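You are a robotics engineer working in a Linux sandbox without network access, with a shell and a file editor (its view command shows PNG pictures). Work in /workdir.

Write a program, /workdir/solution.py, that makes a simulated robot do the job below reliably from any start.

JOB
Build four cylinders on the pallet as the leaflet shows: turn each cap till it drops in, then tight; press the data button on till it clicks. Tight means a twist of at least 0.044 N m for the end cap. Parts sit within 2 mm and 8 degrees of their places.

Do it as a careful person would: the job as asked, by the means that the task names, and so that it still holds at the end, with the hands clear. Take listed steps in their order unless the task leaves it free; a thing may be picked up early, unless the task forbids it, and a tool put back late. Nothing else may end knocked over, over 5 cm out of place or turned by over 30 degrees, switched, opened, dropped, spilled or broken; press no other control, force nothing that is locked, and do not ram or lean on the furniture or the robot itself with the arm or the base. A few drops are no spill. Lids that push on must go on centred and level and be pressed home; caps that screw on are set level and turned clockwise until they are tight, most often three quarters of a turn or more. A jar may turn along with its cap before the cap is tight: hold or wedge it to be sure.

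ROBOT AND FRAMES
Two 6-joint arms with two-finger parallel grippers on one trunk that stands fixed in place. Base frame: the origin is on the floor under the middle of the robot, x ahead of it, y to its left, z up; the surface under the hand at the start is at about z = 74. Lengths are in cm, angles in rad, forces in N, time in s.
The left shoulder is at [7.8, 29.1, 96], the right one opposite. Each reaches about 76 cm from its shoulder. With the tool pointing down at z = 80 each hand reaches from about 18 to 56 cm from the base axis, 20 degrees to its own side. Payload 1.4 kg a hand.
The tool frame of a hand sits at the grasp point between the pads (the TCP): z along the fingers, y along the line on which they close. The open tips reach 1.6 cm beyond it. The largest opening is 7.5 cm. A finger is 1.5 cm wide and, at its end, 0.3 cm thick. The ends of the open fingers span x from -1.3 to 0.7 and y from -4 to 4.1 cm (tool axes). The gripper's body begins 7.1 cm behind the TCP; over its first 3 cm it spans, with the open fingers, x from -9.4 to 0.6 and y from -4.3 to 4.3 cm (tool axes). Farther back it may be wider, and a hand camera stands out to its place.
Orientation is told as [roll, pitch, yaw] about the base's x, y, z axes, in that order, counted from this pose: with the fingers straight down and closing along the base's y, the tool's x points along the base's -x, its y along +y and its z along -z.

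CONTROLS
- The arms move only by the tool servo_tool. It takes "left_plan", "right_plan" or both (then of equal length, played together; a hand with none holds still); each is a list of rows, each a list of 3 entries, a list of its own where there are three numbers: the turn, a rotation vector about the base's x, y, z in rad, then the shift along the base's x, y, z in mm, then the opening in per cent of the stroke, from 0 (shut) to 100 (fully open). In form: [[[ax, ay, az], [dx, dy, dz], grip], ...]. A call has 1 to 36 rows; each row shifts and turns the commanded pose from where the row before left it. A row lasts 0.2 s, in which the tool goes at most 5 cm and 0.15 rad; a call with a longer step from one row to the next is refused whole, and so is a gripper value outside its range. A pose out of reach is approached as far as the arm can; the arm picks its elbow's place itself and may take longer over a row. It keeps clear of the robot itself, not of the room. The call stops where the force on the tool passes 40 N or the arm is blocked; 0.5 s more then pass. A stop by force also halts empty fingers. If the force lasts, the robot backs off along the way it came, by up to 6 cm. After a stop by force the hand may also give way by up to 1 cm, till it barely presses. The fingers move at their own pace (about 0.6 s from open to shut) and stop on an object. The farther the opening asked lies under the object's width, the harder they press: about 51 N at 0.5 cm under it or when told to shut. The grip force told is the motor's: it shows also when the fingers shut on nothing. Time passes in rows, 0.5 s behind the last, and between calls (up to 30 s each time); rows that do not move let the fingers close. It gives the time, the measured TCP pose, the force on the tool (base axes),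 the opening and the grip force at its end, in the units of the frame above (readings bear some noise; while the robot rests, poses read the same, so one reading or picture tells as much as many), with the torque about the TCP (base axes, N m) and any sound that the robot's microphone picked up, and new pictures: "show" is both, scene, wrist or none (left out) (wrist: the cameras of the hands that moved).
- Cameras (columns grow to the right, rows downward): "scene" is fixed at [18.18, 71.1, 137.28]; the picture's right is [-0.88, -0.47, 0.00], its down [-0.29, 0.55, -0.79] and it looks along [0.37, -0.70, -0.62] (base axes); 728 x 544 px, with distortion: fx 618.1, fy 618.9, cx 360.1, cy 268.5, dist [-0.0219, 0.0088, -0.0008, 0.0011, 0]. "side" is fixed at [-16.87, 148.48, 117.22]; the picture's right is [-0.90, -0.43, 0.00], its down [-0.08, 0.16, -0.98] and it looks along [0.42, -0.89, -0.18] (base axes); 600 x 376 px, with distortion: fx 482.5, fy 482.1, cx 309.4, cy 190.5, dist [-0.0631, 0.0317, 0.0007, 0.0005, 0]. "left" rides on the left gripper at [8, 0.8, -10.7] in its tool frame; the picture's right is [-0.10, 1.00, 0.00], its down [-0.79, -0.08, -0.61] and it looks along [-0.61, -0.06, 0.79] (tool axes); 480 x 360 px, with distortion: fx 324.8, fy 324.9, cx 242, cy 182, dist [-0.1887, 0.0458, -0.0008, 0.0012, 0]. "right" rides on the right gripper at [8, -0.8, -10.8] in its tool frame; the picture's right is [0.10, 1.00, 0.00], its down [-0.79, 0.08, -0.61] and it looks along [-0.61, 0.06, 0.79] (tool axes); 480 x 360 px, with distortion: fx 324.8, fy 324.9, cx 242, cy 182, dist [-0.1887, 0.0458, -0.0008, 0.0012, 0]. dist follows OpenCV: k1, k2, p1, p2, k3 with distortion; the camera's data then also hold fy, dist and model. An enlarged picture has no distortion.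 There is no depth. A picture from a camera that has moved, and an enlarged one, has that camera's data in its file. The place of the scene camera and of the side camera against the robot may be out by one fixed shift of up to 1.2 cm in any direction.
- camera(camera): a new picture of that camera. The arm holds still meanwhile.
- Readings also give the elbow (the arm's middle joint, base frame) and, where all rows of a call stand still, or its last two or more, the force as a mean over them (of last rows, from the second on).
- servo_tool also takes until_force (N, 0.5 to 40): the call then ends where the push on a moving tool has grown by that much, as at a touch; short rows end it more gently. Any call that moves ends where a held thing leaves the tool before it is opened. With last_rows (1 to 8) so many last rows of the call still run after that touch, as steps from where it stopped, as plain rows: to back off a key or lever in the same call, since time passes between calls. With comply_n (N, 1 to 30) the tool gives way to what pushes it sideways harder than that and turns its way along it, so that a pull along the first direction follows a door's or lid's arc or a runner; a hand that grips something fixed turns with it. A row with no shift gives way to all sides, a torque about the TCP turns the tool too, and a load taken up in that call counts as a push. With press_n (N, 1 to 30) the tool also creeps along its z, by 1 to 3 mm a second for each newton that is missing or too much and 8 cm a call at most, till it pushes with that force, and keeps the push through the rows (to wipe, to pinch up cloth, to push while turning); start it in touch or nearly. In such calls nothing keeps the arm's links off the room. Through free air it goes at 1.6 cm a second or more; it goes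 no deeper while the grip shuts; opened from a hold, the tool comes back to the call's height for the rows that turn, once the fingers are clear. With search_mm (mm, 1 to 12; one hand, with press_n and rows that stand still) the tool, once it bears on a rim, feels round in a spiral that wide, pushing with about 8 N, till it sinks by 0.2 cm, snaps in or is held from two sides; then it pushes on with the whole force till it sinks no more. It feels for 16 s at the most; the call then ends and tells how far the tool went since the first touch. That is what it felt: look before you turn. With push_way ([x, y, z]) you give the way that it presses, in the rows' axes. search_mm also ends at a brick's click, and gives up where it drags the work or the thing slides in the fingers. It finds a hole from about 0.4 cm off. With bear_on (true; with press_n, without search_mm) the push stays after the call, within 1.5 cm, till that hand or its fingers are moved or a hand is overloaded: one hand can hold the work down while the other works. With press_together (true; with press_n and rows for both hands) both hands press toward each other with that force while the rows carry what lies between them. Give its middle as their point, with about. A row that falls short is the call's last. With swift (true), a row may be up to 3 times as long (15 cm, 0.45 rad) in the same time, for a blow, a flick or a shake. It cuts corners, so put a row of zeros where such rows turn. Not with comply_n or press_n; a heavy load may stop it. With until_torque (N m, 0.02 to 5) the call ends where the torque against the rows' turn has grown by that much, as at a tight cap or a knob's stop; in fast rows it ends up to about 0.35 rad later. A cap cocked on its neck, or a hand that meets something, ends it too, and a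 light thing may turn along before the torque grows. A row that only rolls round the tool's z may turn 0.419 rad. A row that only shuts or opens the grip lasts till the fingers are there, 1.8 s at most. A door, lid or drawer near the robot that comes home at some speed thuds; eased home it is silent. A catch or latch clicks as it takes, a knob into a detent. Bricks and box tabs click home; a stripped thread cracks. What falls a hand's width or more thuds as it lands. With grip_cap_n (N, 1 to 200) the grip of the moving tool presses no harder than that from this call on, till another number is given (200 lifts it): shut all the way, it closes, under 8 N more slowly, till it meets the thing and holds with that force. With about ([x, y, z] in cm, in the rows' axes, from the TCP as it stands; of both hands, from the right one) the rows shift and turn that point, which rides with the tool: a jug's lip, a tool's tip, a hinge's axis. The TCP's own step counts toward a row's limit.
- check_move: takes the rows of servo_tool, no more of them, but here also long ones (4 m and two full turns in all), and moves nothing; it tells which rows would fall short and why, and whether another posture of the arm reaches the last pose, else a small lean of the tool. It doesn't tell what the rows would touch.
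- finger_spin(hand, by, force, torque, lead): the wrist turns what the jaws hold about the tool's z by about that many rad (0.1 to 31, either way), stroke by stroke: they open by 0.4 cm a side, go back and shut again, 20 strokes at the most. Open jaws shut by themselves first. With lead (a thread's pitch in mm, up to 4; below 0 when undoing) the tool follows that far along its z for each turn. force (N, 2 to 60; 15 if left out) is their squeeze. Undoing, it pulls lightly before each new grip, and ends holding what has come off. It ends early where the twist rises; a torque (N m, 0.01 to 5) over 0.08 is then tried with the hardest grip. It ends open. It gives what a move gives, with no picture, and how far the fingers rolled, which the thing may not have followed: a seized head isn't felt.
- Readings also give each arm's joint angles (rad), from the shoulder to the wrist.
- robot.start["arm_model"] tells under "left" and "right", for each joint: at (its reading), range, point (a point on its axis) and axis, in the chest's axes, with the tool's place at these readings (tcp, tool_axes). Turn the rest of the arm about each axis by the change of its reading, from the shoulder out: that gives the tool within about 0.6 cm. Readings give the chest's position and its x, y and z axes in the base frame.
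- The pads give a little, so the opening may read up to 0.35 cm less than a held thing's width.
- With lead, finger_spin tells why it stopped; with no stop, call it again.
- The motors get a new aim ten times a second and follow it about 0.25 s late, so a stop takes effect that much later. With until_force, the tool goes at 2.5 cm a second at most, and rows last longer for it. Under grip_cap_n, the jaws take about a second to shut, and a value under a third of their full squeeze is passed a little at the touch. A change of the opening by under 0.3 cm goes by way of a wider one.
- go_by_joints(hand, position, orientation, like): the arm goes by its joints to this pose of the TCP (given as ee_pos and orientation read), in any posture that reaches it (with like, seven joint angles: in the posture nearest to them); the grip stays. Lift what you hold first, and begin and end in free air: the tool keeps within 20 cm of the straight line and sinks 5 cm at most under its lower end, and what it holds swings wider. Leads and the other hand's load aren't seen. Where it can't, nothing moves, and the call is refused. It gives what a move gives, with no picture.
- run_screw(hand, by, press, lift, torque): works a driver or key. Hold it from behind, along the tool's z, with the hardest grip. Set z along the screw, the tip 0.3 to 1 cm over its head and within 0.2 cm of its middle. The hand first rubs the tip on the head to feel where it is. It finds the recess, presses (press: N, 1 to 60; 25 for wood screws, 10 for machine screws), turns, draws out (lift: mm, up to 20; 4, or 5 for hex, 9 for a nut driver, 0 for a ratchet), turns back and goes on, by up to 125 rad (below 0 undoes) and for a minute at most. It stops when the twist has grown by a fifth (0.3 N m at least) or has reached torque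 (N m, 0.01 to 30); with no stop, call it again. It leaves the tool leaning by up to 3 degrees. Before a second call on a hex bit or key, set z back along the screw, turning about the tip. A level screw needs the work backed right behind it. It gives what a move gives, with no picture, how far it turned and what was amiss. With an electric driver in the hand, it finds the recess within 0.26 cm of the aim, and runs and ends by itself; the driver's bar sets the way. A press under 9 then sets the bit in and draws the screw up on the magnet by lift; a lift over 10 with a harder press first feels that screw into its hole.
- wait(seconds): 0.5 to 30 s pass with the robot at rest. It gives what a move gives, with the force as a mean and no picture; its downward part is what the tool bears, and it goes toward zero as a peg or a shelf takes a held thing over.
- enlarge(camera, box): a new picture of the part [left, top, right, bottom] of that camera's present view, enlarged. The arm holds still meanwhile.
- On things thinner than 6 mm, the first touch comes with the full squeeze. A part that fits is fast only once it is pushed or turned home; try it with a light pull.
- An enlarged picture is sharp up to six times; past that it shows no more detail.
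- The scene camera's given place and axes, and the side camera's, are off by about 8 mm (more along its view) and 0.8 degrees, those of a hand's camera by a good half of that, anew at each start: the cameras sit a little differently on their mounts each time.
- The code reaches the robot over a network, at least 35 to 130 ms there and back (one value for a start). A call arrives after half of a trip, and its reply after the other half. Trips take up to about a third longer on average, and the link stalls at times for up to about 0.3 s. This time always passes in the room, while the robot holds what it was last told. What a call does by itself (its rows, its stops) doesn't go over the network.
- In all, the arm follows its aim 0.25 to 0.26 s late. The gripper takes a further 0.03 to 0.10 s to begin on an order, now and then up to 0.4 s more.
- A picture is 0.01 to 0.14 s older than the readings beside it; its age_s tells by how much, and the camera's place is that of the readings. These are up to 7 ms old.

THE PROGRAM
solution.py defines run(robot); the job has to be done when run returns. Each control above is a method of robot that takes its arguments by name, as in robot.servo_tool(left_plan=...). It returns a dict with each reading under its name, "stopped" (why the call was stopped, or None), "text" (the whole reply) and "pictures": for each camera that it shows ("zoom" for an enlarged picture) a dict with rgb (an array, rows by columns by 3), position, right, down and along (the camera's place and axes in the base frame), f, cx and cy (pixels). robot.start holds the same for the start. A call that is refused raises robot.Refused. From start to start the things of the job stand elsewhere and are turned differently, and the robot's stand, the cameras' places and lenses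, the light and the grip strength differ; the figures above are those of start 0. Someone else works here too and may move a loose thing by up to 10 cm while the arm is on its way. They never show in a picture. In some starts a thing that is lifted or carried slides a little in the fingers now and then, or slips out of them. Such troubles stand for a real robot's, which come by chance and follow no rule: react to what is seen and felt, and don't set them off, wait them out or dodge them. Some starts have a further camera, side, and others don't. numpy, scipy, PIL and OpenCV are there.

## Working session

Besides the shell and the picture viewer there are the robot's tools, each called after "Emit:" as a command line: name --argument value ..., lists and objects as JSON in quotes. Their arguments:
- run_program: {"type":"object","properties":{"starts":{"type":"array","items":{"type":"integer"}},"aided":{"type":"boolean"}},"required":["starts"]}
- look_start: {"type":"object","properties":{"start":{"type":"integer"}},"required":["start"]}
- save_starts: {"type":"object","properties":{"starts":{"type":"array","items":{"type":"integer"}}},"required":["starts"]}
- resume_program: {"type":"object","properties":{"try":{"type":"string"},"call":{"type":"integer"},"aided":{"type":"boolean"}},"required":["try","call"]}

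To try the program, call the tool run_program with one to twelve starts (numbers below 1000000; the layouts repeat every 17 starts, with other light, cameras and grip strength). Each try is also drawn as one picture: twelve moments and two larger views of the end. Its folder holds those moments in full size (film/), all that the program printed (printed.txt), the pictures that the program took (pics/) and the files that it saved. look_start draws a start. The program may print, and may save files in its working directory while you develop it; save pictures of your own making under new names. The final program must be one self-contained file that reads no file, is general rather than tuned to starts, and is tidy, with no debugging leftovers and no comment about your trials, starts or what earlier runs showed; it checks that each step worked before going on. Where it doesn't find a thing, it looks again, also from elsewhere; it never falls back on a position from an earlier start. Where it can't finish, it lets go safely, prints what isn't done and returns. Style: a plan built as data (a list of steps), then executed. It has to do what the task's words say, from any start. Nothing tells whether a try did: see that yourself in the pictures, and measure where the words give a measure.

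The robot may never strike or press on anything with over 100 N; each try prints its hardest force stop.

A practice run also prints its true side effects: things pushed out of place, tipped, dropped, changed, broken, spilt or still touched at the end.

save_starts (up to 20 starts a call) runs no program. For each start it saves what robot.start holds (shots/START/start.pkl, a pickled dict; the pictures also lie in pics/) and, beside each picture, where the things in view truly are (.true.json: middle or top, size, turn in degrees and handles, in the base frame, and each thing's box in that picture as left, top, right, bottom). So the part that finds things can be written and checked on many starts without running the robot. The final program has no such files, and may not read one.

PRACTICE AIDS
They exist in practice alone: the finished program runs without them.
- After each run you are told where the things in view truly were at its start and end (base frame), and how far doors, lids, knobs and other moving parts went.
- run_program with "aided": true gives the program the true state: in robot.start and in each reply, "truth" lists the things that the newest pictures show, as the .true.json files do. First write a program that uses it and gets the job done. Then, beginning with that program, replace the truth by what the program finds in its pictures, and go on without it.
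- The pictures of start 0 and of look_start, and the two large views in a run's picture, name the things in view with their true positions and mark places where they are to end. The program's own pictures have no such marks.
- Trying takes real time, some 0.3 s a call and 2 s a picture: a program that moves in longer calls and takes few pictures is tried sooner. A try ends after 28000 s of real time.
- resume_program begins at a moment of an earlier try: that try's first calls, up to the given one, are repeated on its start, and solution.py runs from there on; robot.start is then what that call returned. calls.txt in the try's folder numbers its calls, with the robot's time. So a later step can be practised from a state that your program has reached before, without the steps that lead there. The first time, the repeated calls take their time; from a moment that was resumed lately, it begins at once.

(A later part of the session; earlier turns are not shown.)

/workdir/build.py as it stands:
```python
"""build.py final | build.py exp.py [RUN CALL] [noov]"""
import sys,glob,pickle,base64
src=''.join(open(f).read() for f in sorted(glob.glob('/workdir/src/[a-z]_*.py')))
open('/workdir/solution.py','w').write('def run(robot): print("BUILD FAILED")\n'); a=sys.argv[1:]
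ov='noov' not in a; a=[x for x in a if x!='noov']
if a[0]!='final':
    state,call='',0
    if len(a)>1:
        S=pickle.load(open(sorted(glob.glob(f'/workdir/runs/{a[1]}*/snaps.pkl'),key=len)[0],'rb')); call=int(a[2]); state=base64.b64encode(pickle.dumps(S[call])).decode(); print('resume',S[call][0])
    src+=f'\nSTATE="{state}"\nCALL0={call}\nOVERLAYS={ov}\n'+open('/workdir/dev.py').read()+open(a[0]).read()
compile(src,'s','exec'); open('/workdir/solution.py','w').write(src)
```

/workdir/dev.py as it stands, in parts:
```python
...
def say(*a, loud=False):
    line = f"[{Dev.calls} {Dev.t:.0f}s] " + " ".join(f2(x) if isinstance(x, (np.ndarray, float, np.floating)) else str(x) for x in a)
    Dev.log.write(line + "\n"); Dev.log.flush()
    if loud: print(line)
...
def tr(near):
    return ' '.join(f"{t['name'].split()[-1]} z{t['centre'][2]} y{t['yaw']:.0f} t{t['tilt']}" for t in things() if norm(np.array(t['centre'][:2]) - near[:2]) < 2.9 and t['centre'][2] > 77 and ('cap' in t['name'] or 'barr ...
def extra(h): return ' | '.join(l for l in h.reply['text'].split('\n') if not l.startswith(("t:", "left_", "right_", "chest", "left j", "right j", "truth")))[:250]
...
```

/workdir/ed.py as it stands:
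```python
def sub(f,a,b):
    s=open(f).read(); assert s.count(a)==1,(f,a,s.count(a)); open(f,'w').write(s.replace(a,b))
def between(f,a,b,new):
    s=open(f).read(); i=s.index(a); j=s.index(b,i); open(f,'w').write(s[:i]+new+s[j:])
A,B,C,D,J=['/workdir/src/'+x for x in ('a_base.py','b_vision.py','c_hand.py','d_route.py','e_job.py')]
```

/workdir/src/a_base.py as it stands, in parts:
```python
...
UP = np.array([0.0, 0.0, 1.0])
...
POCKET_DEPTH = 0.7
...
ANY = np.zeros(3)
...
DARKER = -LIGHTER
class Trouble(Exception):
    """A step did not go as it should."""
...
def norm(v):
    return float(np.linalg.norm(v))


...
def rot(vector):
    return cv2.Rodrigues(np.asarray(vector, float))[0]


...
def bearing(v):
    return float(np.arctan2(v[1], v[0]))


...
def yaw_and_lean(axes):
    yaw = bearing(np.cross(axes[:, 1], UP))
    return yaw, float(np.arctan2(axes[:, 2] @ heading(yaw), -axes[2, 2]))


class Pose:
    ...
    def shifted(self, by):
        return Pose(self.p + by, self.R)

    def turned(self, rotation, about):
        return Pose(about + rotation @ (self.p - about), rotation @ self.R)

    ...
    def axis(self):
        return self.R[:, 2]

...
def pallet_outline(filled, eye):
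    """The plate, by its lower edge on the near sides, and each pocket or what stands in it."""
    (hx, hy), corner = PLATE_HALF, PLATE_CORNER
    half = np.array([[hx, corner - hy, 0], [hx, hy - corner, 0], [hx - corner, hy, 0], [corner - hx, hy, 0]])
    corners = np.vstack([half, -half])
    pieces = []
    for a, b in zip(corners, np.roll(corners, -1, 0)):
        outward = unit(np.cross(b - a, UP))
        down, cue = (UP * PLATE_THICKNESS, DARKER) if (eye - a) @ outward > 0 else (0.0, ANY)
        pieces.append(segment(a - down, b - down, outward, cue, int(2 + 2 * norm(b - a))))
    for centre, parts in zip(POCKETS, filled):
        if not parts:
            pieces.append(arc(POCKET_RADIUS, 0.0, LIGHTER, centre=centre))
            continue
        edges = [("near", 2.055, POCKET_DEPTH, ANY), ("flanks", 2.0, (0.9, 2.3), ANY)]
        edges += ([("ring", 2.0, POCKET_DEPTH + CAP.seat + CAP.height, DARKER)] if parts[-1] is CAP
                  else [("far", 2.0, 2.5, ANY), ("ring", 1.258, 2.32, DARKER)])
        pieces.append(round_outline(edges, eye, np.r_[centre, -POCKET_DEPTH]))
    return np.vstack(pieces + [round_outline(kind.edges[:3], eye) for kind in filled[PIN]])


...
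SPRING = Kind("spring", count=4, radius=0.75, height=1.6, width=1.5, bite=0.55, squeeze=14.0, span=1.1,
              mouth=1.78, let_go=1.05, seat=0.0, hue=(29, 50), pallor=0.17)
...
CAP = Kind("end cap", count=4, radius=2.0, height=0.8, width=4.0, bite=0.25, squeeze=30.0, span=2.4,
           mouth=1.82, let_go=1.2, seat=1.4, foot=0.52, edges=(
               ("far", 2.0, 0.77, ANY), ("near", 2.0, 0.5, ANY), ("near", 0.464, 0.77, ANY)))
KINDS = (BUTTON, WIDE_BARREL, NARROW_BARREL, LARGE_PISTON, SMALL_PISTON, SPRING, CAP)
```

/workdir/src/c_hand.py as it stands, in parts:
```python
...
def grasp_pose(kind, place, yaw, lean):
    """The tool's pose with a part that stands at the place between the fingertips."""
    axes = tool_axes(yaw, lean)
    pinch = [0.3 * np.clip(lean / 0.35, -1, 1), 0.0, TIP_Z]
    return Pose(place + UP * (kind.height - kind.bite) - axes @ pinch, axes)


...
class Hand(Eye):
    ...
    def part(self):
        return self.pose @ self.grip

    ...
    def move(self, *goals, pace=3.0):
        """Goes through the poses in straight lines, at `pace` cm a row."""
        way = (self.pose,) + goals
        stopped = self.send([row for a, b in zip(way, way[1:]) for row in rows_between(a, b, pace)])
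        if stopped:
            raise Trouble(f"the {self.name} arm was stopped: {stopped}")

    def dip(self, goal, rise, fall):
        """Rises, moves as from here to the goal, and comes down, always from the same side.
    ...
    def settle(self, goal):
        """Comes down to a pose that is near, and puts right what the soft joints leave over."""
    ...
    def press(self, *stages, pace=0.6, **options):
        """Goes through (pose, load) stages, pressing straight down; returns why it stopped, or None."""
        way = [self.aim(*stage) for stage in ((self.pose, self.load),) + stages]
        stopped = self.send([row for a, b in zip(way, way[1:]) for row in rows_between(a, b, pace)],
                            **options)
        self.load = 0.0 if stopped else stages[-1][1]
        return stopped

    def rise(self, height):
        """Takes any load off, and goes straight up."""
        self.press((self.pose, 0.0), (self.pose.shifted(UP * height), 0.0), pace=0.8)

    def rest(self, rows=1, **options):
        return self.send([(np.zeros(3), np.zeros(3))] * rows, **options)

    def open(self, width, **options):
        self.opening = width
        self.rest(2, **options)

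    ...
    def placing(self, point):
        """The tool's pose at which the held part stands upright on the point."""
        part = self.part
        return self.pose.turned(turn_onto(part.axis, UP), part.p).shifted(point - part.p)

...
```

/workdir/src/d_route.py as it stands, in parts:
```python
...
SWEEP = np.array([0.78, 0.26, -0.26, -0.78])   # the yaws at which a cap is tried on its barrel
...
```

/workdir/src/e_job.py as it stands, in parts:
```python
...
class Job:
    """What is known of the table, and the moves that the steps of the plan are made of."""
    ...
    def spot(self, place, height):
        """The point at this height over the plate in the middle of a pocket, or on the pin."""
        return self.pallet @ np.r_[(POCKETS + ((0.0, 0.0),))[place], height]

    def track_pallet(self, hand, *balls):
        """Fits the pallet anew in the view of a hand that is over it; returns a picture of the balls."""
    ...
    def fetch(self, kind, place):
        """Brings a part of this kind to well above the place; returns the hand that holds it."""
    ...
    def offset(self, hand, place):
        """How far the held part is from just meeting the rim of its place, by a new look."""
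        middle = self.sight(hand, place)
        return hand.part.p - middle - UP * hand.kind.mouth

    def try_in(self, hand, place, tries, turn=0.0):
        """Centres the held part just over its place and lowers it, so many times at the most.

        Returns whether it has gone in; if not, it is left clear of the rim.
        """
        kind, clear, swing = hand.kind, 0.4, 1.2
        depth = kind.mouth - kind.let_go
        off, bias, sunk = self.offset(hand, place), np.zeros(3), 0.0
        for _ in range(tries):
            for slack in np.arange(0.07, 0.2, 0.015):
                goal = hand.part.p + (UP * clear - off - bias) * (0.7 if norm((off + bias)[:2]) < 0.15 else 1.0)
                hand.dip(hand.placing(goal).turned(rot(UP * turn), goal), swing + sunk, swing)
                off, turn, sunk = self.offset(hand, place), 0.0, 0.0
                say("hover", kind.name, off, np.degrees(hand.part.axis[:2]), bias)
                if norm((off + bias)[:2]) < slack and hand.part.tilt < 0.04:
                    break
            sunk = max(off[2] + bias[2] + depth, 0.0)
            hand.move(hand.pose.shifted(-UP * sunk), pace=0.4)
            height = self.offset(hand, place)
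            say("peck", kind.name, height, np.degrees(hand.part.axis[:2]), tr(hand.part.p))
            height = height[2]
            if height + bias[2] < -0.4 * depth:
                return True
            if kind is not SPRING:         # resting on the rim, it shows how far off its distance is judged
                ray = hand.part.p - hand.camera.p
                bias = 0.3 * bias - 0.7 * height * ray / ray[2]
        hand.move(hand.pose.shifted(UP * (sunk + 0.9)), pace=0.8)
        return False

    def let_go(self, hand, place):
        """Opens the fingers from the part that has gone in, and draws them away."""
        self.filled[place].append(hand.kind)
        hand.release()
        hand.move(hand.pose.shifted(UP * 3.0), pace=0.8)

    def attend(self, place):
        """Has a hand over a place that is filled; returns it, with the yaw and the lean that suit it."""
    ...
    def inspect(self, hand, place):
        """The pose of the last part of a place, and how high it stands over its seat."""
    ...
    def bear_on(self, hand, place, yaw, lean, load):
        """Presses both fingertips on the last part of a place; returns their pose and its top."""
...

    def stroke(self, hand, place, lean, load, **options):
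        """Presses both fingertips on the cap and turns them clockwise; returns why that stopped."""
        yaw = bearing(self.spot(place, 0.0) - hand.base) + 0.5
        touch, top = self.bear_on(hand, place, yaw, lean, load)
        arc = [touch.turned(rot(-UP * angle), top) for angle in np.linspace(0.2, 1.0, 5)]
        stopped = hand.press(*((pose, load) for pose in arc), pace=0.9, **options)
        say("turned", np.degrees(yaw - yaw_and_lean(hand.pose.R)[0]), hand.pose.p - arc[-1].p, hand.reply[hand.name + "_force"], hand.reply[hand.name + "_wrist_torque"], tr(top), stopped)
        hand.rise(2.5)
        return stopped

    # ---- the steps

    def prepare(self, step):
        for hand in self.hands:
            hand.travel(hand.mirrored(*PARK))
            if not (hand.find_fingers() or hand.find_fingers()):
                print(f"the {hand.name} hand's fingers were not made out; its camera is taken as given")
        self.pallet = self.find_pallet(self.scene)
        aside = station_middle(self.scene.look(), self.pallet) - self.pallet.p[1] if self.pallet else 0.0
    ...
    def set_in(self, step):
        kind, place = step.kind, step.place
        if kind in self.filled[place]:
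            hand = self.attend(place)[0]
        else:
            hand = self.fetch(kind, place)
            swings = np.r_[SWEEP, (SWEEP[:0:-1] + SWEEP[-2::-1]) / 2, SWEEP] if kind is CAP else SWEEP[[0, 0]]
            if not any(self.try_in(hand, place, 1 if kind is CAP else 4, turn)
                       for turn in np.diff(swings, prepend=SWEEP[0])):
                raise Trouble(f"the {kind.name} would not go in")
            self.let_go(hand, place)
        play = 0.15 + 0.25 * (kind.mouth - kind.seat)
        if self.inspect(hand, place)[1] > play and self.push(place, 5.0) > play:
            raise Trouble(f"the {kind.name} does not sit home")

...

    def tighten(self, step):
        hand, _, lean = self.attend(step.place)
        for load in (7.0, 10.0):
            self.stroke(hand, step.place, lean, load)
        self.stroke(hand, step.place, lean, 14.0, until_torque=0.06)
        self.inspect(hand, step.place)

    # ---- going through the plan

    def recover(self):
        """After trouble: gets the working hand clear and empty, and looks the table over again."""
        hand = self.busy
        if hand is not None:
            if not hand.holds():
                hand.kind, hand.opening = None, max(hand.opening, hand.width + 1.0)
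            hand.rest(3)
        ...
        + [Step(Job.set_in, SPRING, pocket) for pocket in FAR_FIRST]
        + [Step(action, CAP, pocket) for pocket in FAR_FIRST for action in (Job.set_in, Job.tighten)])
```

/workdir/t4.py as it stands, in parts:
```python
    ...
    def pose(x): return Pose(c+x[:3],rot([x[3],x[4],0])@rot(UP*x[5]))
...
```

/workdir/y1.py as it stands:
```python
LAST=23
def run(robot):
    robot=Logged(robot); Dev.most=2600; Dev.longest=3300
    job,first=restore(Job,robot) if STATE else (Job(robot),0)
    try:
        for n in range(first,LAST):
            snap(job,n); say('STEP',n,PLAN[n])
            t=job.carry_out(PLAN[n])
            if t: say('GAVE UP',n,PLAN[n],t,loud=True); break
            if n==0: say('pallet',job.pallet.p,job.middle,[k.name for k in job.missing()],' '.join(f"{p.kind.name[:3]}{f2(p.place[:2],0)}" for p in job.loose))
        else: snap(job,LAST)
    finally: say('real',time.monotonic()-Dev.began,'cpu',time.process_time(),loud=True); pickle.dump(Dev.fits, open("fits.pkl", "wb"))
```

```bash
cd /workdir; cp -r src src_033; python3 - <<'EOF'
exec(open('ed.py').read())
sub(A,'''("far", 2.0, 0.77, ANY), ("near", 2.0, 0.5, ANY), ("near", 0.464, 0.77, ANY)))''','''("far", 2.0, 0.77, ANY), ("near", 2.0, 0.76, ANY), ("near", 2.0, 0.5, ANY),
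               ("near", 0.464, 0.79, ANY)))''')
sub(A,'''[("ring", 2.0, POCKET_DEPTH + CAP.seat + CAP.height, DARKER)] if parts[-1] is CAP
''','''[("far", 2.0, POCKET_DEPTH + CAP.seat + CAP.height, ANY)] if parts[-1] is CAP
''')
between(J,"    def try_in(","    def let_go(",'''    def hover(self, hand, place, off, bias, slack, sunk=0.0):
        """Brings the held part from this offset to just over the middle of its place; returns its offset."""
        clear, swing = 0.4, 1.2
        for slack in slack + 0.015 * np.arange(9):
            goal = hand.part.p + (UP * clear - off - bias) * (0.7 if norm((off + bias)[:2]) < 0.15 else 1.0)
            hand.dip(hand.placing(goal), swing + sunk, swing)
            off, sunk = self.offset(hand, place), 0.0
            say("hover", hand.kind.name, off, np.degrees(hand.part.axis[:2]), bias)
            if norm((off + bias)[:2]) < slack and hand.part.tilt < 0.04:
                break
        return off

    def try_in(self, hand, place, tries):
        """Centres the held part just over its place and lowers it, so many times at the most.

        Returns whether it has gone in; if not, it is left clear of the rim.
        """
        kind = hand.kind
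        depth = kind.mouth - kind.let_go
        off, bias, sunk = self.offset(hand, place), np.zeros(3), 0.0
        for _ in range(tries):
            off = self.hover(hand, place, off, bias, 0.07, sunk)
            sunk = max(off[2] + bias[2] + depth, 0.0)
            hand.move(hand.pose.shifted(-UP * sunk), pace=0.4)
            height = self.offset(hand, place)
            say("peck", kind.name, height, np.degrees(hand.part.axis[:2]), tr(hand.part.p))
            height = height[2]
            if height + bias[2] < -0.4 * depth:
                return True
            if kind is not SPRING:         # resting on the rim, it shows how far off its distance is judged
                ray = hand.part.p - hand.camera.p
                bias = 0.3 * bias - 0.7 * height * ray / ray[2]
        hand.move(hand.pose.shifted(UP * (sunk + 0.9)), pace=0.8)
        return False

''')
between(J,"    def stroke(","    # ---- the steps",'''    def stroke(self, hand, place, lean, load, swings, **options):
        """Presses both fingertips on the cap and turns them through the swings; returns why that stopped."""
        hand.opening = CAP.span
        touch, top = self.bear_on(hand, place, self.facing(hand, place) + swings[0], lean, load)
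        for swing in swings[1:]:
            goal = touch.turned(rot(UP * (swing - swings[0])), top)
            stopped = hand.press((goal, load), pace=0.9, **options)
            say("turned", np.degrees(self.facing(hand, place) + swings[0] - yaw_and_lean(hand.pose.R)[0]), hand.pose.p - goal.p, hand.reply[hand.name + "_force"], hand.reply[hand.name + "_wrist_torque"], tr(top), stopped)
            if stopped:
                break
        hand.rise(2.5)
        return stopped

    def facing(self, hand, place):
        return bearing(self.spot(place, 0.0) - hand.base)

    def pinch(self, hand, place, swing, lean):
        """Closes the fingers lightly on a barrel and its cap: being equally wide, they line up."""
        barrel, yaw = self.filled[place][0], self.facing(hand, place) + swing
        hand.opening = barrel.width + 2.2
        hand.move(grasp_pose(barrel, self.spot(place, 2.6), yaw, lean), pace=1.8)
        self.track_pallet(hand)
        if not hand.settle(grasp_pose(barrel, self.spot(place, barrel.seat + 0.3), yaw, lean)):
            raise Trouble("the fingers did not get round the barrel")
        hand.opening = 0.0
        hand.rest(4, grip_cap_n=8.0)
        say("pinched", hand.width, tr(self.spot(place, 0.0)))
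        hand.open(barrel.width + 2.2)
        hand.move(hand.pose.shifted(UP * 3.4), pace=1.2)
        say("unpinched", tr(self.spot(place, 0.0)))

''')
between(J,"            swings = np.r_[SWEEP,","                raise Trouble(f\"the {kind.name} would not go in",'''            if not (self.try_in(hand, place, 4) or self.try_in(hand, place, 4)):
''')
between(J,"    def tighten(","    # ---- going through",'''    def lay_on(self, step):
        if CAP not in self.filled[step.place]:
            hand = self.fetch(CAP, step.place)
            off = self.hover(hand, step.place, self.offset(hand, step.place), np.zeros(3), 0.12)
            hand.move(hand.pose.shifted(-UP * off[2]), pace=0.4)
            self.let_go(hand, step.place)
            say("laid", tr(self.spot(step.place, 0.0)))

    def turn_in(self, step):
        place = step.place
        hand, _, lean = self.attend(place)
        for _ in range(9):
            for swing in (SWEEP[0], SWEEP[-1]):
                self.pinch(hand, place, swing, lean)
            if self.inspect(hand, place)[1] < 0.25:
                return
            self.stroke(hand, place, lean, 4.0, SWEEP[-1] + np.linspace(0.0, 0.55, 4))
        raise Trouble("the end cap would not drop in")

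    def tighten(self, step):
        hand, _, lean = self.attend(step.place)
        for load in (6.0, 6.0):
            self.stroke(hand, step.place, lean, load, np.linspace(0.6, -0.4, 5))
        self.stroke(hand, step.place, lean, 14.0, [0.3, -0.2], until_torque=0.08)
        self.inspect(hand, step.place)

''')
sub(J,"for action in (Job.set_in, Job.tighten)])","for action in (Job.lay_on, Job.turn_in, Job.tighten)])")
sub('y1.py',"LAST=23","LAST=27")
sub('dev.py',"""f"{t['name'].split()[-1]} z{t['centre'][2]} y""","""f"{t['name'].split()[-1]} {t['centre'][0]},{t['centre'][1]} z{t['centre'][2]} y""")
EOF
grep -n "truth" runs/033_start5/log.txt | head -2; python3 build.py y1.py 033_start5 609
```

```text
resume 15
```

Emit:
resume_program --try "033_start5" --call 609 --aided true

```text
start 5: the program ran to its end; ended at 2713 s after 1619 calls; force stops 0; side effects: none; picture: runs/034_start5/film.png
truly, at the start (base frame, cm): workpiece pallet middle [38.3, -8.9, 76.4], turned 0.0 degrees; wide-bore barrel middle [39.9, 7.8, 75.2], turned -160.0 degrees; large piston middle [20.5, -17.5, 75.1], turned -20.0 degrees; coil spring middle [46.7, 3.7, 74.8], turned 42.0 degrees; narrow-bore barrel middle [53.6, 9.8, 75.2], turned -147.0 degrees; small piston middle [30.5, 7.6, 75.1], turned -8.0 degrees; coil spring middle [38.9, -41.7, 74.8], turned 119.0 degrees; wide-bore barrel middle [20.7, -11.0, 75.2], turned 87.0 degrees; large piston middle [30.3, 13.0, 75.1], turned -146.0 degrees; coil spring middle [45.9, -21.5, 74.8], turned -101.0 degrees; narrow-bore barrel middle [50.4, -6.8, 75.2], turned 159.0 degrees; small piston middle [23.5, 10.9, 75.1], turned 93.0 degrees; coil spring middle [30.3, -33.9, 74.8], turned -22.0 degrees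; end cap middle [40.8, -27.4, 74.4], turned -167.0 degrees; end cap middle [43.9, -36.0, 74.4], turned 108.0 degrees; end cap middle [51.5, -18.2, 74.4], turned 54.0 degrees
truly, at the end (base frame, cm): workpiece pallet middle [38.2, -9.4, 76.4], turned 0.0 degrees; wide-bore barrel middle [41.5, -3.7, 78.7], turned -126.0 degrees; large piston middle [35.0, -14.9, 78.8], turned -45.0 degrees; coil spring middle [35.0, -3.8, 79.0], turned 9.0 degrees; narrow-bore barrel middle [34.9, -3.8, 78.7], turned 173.0 degrees; small piston middle [41.6, -14.8, 78.8], turned -16.0 degrees; coil spring middle [35.0, -15.0, 79.0], turned 127.0 degrees; wide-bore barrel middle [35.0, -14.9, 78.7], turned 42.0 degrees; large piston middle [41.5, -3.7, 78.8], turned -123.0 degrees; coil spring middle [41.6, -14.8, 79.0], turned -58.0 degrees; narrow-bore barrel middle [41.6, -14.8, 78.7], turned -143.0 degrees; small piston middle [34.9, -3.7, 78.8], turned 57.0 degrees; coil spring middle [41.4, -3.6, 79.0], turned 70.0 degrees; end cap middle [41.6, -14.8, 80.0], turned -40.0 degrees; end cap middle [35.0, -14.9, 80.0], turned 148.0 degrees; end cap middle [34.9, -3.8, 80.0], turned 155.0 degrees
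end cap at pocket 1: the end cap would not drop in
end cap at pocket 1: the end cap would not drop in
end cap at pocket 3: the end cap would not drop in
end cap at pocket 3: the end cap would not drop in
end cap at pocket 4: the end cap is not seen on its place
[2228 2713s] real 2872.12 cpu 214.14
```

```bash
cd /workdir; grep -E "STEP|laid|pinched|inspect|turned|TROUBLE|hover|pressed" runs/034_start5/log.txt | grep -v "unpinched" | sed -E 's/\[-?[0-9.]+, -?[0-9.]+, -?[0-9.]+\] \[-?[0-9.]+, -?[0-9.]+, -?[0-9.]+\]//; s/end cap //' | cut -c1-170 | head -90
```

```text
[610 0s] STEP 15 at pocket 1
[625 589s] hover [0.05,-0.07,0.45] [0.09,0.31] [0.0,0.0,0.0]
[628 593s] laid barrel 41.7,-3.3 z78.7 y-171 t0
[628 593s] STEP 16 at pocket 1
[634 600s] pinched 3.93 barrel 41.6,-3.3 z78.8 y-171 t1
[641 612s] pinched 3.95 barrel 41.6,-3.5 z78.8 y-171 t0
[645 614s] inspect [0.02,0.01,0.49] [-5.07,-2.36] 0.96 80 barrel 41.6,-3.5 z78.7 y-171 t0
[647 614s] inspect [0.02,0.0,0.51] [-5.21,-2.1] 0.9 80 barrel 41.6,-3.5 z78.7 y-171 t0
[650 617s] inspect [0.01,0.01,0.55] [-4.75,-2.03] 0.91 81 barrel 41.6,-3.5 z78.7 y-171 t0
[651 620s] pressed 4.0 [0.07,0.06,0.03] [1.8, 1.2, 3.4] 
[652 621s] turned -9.99 [0.14,0.15,-0.01]  barrel 41.6,-3.5 z78.7 y-170 t0 None
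[653 623s] turned -20.92 [0.27,0.25,0.0]  barrel 41.6,-3.5 z78.7 y-170 t0 None
[654 624s] turned -31.39 [0.45,0.23,0.06]  barrel 41.6,-3.5 z78.7 y-170 t0 None
[661 636s] pinched 3.93 barrel 41.5,-3.4 z78.8 y-170 t0
[669 651s] pinched 3.95 barrel 41.5,-3.5 z78.8 y-171 t0
[673 653s] inspect [-0.04,0.04,0.49] [-4.79,-2.32] 0.91 80 barrel 41.5,-3.5 z78.7 y-171 t0
[675 653s] inspect [-0.08,0.06,0.57] [-5.15,-2.24] 0.88 80 barrel 41.5,-3.5 z78.7 y-171 t0
[678 656s] inspect [-0.08,0.07,0.62] [-4.76,-2.32] 0.95 81 barrel 41.5,-3.5 z78.7 y-171 t0
[679 658s] pressed 4.0 [-0.02,0.1,0.01] [-2.5, -2.2, 3.1] 
[680 659s] turned -10.27 [0.18,0.14,-0.02]  barrel 41.6,-3.5 z78.7 y-170 t0 None
[681 660s] turned -20.73 [0.38,0.22,0.05]  barrel 41.6,-3.5 z78.7 y-170 t0 None
[682 662s] turned -31.75 [0.37,0.16,0.05]  barrel 41.6,-3.5 z78.7 y-170 t0 None
[689 674s] pinched 3.93 barrel 41.5,-3.5 z78.7 y-170 t0
[697 688s] pinched 3.96 barrel 41.6,-3.5 z78.8 y-171 t1
[701 690s] inspect [-0.02,0.08,0.52] [-4.5,-2.37] 0.92 80 barrel 41.6,-3.5 z78.7 y-171 t0
[703 690s] inspect [0.01,0.03,0.5] [-4.8,-2.32] 0.94 80 barrel 41.6,-3.5 z78.7 y-171 t0
[706 693s] inspect [-0.01,0.04,0.55] [-4.78,-2.82] 0.95 81 barrel 41.6,-3.5 z78.7 y-171 t0
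[707 695s] pressed 4.0 [0.1,-0.07,0.09] [-0.4, -0.8, 5.1] 
[708 696s] turned -9.96 [0.32,0.01,0.1]  barrel 41.6,-3.5 z78.7 y-171 t0 None
[709 698s] turned -20.53 [0.45,0.14,0.1]  barrel 41.6,-3.5 z78.7 y-171 t0 None
[710 699s] turned -31.21 [0.65,0.27,0.13]  barrel 41.6,-3.5 z78.7 y-170 t0 None
[717 711s] pinched 3.95 barrel 41.6,-3.4 z78.8 y-168 t0
[725 724s] pinched 3.98 barrel 41.6,-3.5 z78.8 y-168 t1
[729 727s] inspect [-0.03,0.03,0.5] [-4.87,-2.51] 0.92 80 barrel 41.6,-3.5 z78.7 y-168 t0
[731 727s] inspect [-0.03,0.03,0.5] [-4.83,-2.62] 0.95 80 barrel 41.6,-3.5 z78.7 y-168 t0
[734 729s] inspect [-0.05,0.02,0.6] [-4.15,-2.27] 0.91 81 barrel 41.6,-3.5 z78.7 y-168 t0
[735 732s] pressed 4.0 [0.14,0.07,0.05] [-4.5, -1.8, 3.5] 
[736 733s] turned -10.22 [0.31,0.23,0.09]  barrel 41.6,-3.5 z78.7 y-168 t0 None
[737 734s] turned -21.17 [0.42,0.3,0.07]  barrel 41.6,-3.5 z78.7 y-168 t0 None
[738 736s] turned -31.58 [0.51,0.32,0.09]  barrel 41.6,-3.5 z78.7 y-168 t0 None
[745 747s] pinched 3.96 barrel 41.5,-3.5 z78.8 y-167 t0
[752 760s] pinched 3.93 barrel 41.6,-3.5 z78.8 y-169 t2
[756 762s] inspect [-0.05,0.06,0.55] [-4.55,-2.95] 0.95 80 barrel 41.6,-3.5 z78.7 y-169 t0
[758 762s] inspect [-0.02,0.03,0.51] [-4.41,-3.03] 0.95 80 barrel 41.6,-3.5 z78.7 y-169 t0
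[761 765s] inspect [-0.01,0.03,0.5] [-4.24,-2.8] 0.94 81 barrel 41.6,-3.5 z78.7 y-169 t0
[762 768s] pressed 4.0 [0.06,-0.0,0.04] [2.5, 1.0, 5.1] 
[763 769s] turned -9.92 [0.34,-0.02,0.09]  barrel 41.6,-3.5 z78.7 y-169 t0 None
[764 770s] turned -20.25 [0.42,-0.03,0.09]  barrel 41.5,-3.5 z78.7 y-168 t0 None
[765 771s] turned -31.17 [0.52,-0.03,0.09]  barrel 41.5,-3.4 z78.7 y-165 t0 None
[772 783s] pinched 3.95 barrel 41.7,-3.4 z78.8 y-165 t0
[779 795s] pinched 3.95 barrel 41.6,-3.5 z78.8 y-164 t0
[783 798s] inspect [-0.0,0.04,0.5] [-4.26,-3.2] 0.95 80 barrel 41.6,-3.5 z78.7 y-164 t0
[785 798s] inspect [0.01,0.04,0.49] [-4.51,-2.79] 0.85 80 barrel 41.6,-3.5 z78.7 y-164 t0
[788 801s] inspect [-0.02,0.07,0.58] [-4.05,-3.3] 0.95 79 barrel 41.6,-3.5 z78.7 y-164 t0
[789 804s] pressed 4.0 [0.14,-0.12,0.05] [-4.7, -3.1, 4.2] 
[790 805s] turned -9.7 [0.29,0.06,0.08]  barrel 41.6,-3.5 z78.7 y-164 t0 None
[791 806s] turned -20.89 [0.52,0.17,0.15]  barrel 41.6,-3.5 z78.7 y-164 t0 None
[792 807s] turned -31.21 [0.41,0.24,0.1]  barrel 41.5,-3.4 z78.7 y-161 t0 None
[799 819s] pinched 3.96 barrel 41.6,-3.5 z78.8 y-161 t0
[807 832s] pinched 3.96 barrel 41.6,-3.5 z78.8 y-161 t0
[811 834s] inspect [-0.06,-0.07,0.53] [-1.33,0.88] 0.76 80 barrel 41.6,-3.5 z78.7 y-161 t0
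[813 834s] inspect [-0.07,-0.08,0.54] [-1.44,0.77] 0.78 80 barrel 41.6,-3.5 z78.7 y-161 t0
[816 837s] inspect [-0.11,-0.01,0.57] [-1.33,-0.29] 0.85 80 barrel 41.6,-3.5 z78.7 y-161 t0
[817 840s] pressed 4.0 [-0.03,-0.09,0.05] [2.8, 2.5, 4.1] 
[818 841s] turned -9.83 [0.11,-0.11,-0.0]  barrel 41.6,-3.5 z78.7 y-161 t0 None
[819 842s] turned -21.03 [0.25,0.11,0.05]  barrel 41.6,-3.5 z78.7 y-160 t0 None
[820 843s] turned -31.76 [0.26,0.13,0.04]  barrel 41.6,-3.5 z78.7 y-160 t0 None
[827 856s] pinched 3.96 barrel 41.5,-3.5 z78.7 y-160 t0
[834 869s] pinched 3.93 barrel 41.5,-3.4 z78.8 y-162 t0
[838 871s] inspect [-0.03,-0.11,0.47] [-4.5,3.55] 0.88 80 barrel 41.5,-3.4 z78.7 y-162 t0
[840 871s] inspect [-0.07,-0.12,0.5] [-3.76,3.9] 0.89 80 barrel 41.5,-3.4 z78.7 y-162 t0
[843 874s] inspect [-0.11,-0.11,0.58] [-3.63,3.61] 0.9 80 barrel 41.5,-3.4 z78.7 y-162 t0
[844 876s] pressed 4.0 [-0.08,-0.13,0.06] [1.4, -0.1, 4.6] 
[845 878s] turned -9.74 [-0.08,-0.11,0.1]  barrel 41.5,-3.5 z78.7 y-160 t0 None
[846 879s] turned -20.97 [-0.28,0.01,0.06]  barrel 41.5,-3.5 z78.7 y-159 t0 None
[847 880s] turned -31.48 [-0.25,-0.04,0.08]  barrel 41.6,-3.5 z78.7 y-157 t0 None
[853 891s] pinched 3.95 barrel 41.4,-3.4 z78.8 y-155 t0
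[860 903s] pinched 3.93 barrel 41.5,-3.5 z78.8 y-156 t0
[864 906s] inspect [-0.03,-0.02,0.51] [-4.67,2.49] 0.94 81 barrel 41.5,-3.3 z78.7 y-155 t0
[866 906s] inspect [-0.05,-0.04,0.52] [-4.16,3.12] 0.96 80 barrel 41.5,-3.3 z78.7 y-155 t0
[869 909s] inspect [-0.01,-0.02,0.5] [-4.12,4.14] 0.96 81 barrel 41.5,-3.3 z78.7 y-155 t0
[870 911s] pressed 4.0 [0.07,-0.11,0.03] [-5.5, -3.0, 3.0] 
[871 913s] turned -10.0 [-0.06,-0.22,-0.01]  barrel 41.5,-3.3 z78.7 y-154 t0 None
[872 915s] turned -20.95 [-0.26,-0.05,0.02]  barrel 41.5,-3.3 z78.7 y-152 t0 None
[873 916s] turned -31.56 [-0.32,-0.11,-0.02]  barrel 41.5,-3.4 z78.7 y-150 t0 None
[874 918s] TROUBLE the would not drop in
[886 936s] pinched 3.96 barrel 41.6,-3.4 z78.8 y-149 t0
[894 950s] pinched 3.93 barrel 41.6,-3.5 z78.8 y-150 t0
[898 953s] inspect [0.06,-0.11,0.51] [-4.87,2.52] 0.96 80 barrel 41.6,-3.5 z78.7 y-150 t0
[900 953s] inspect [0.03,-0.1,0.56] [-4.95,2.44] 0.96 80 barrel 41.6,-3.5 z78.7 y-150 t0
```

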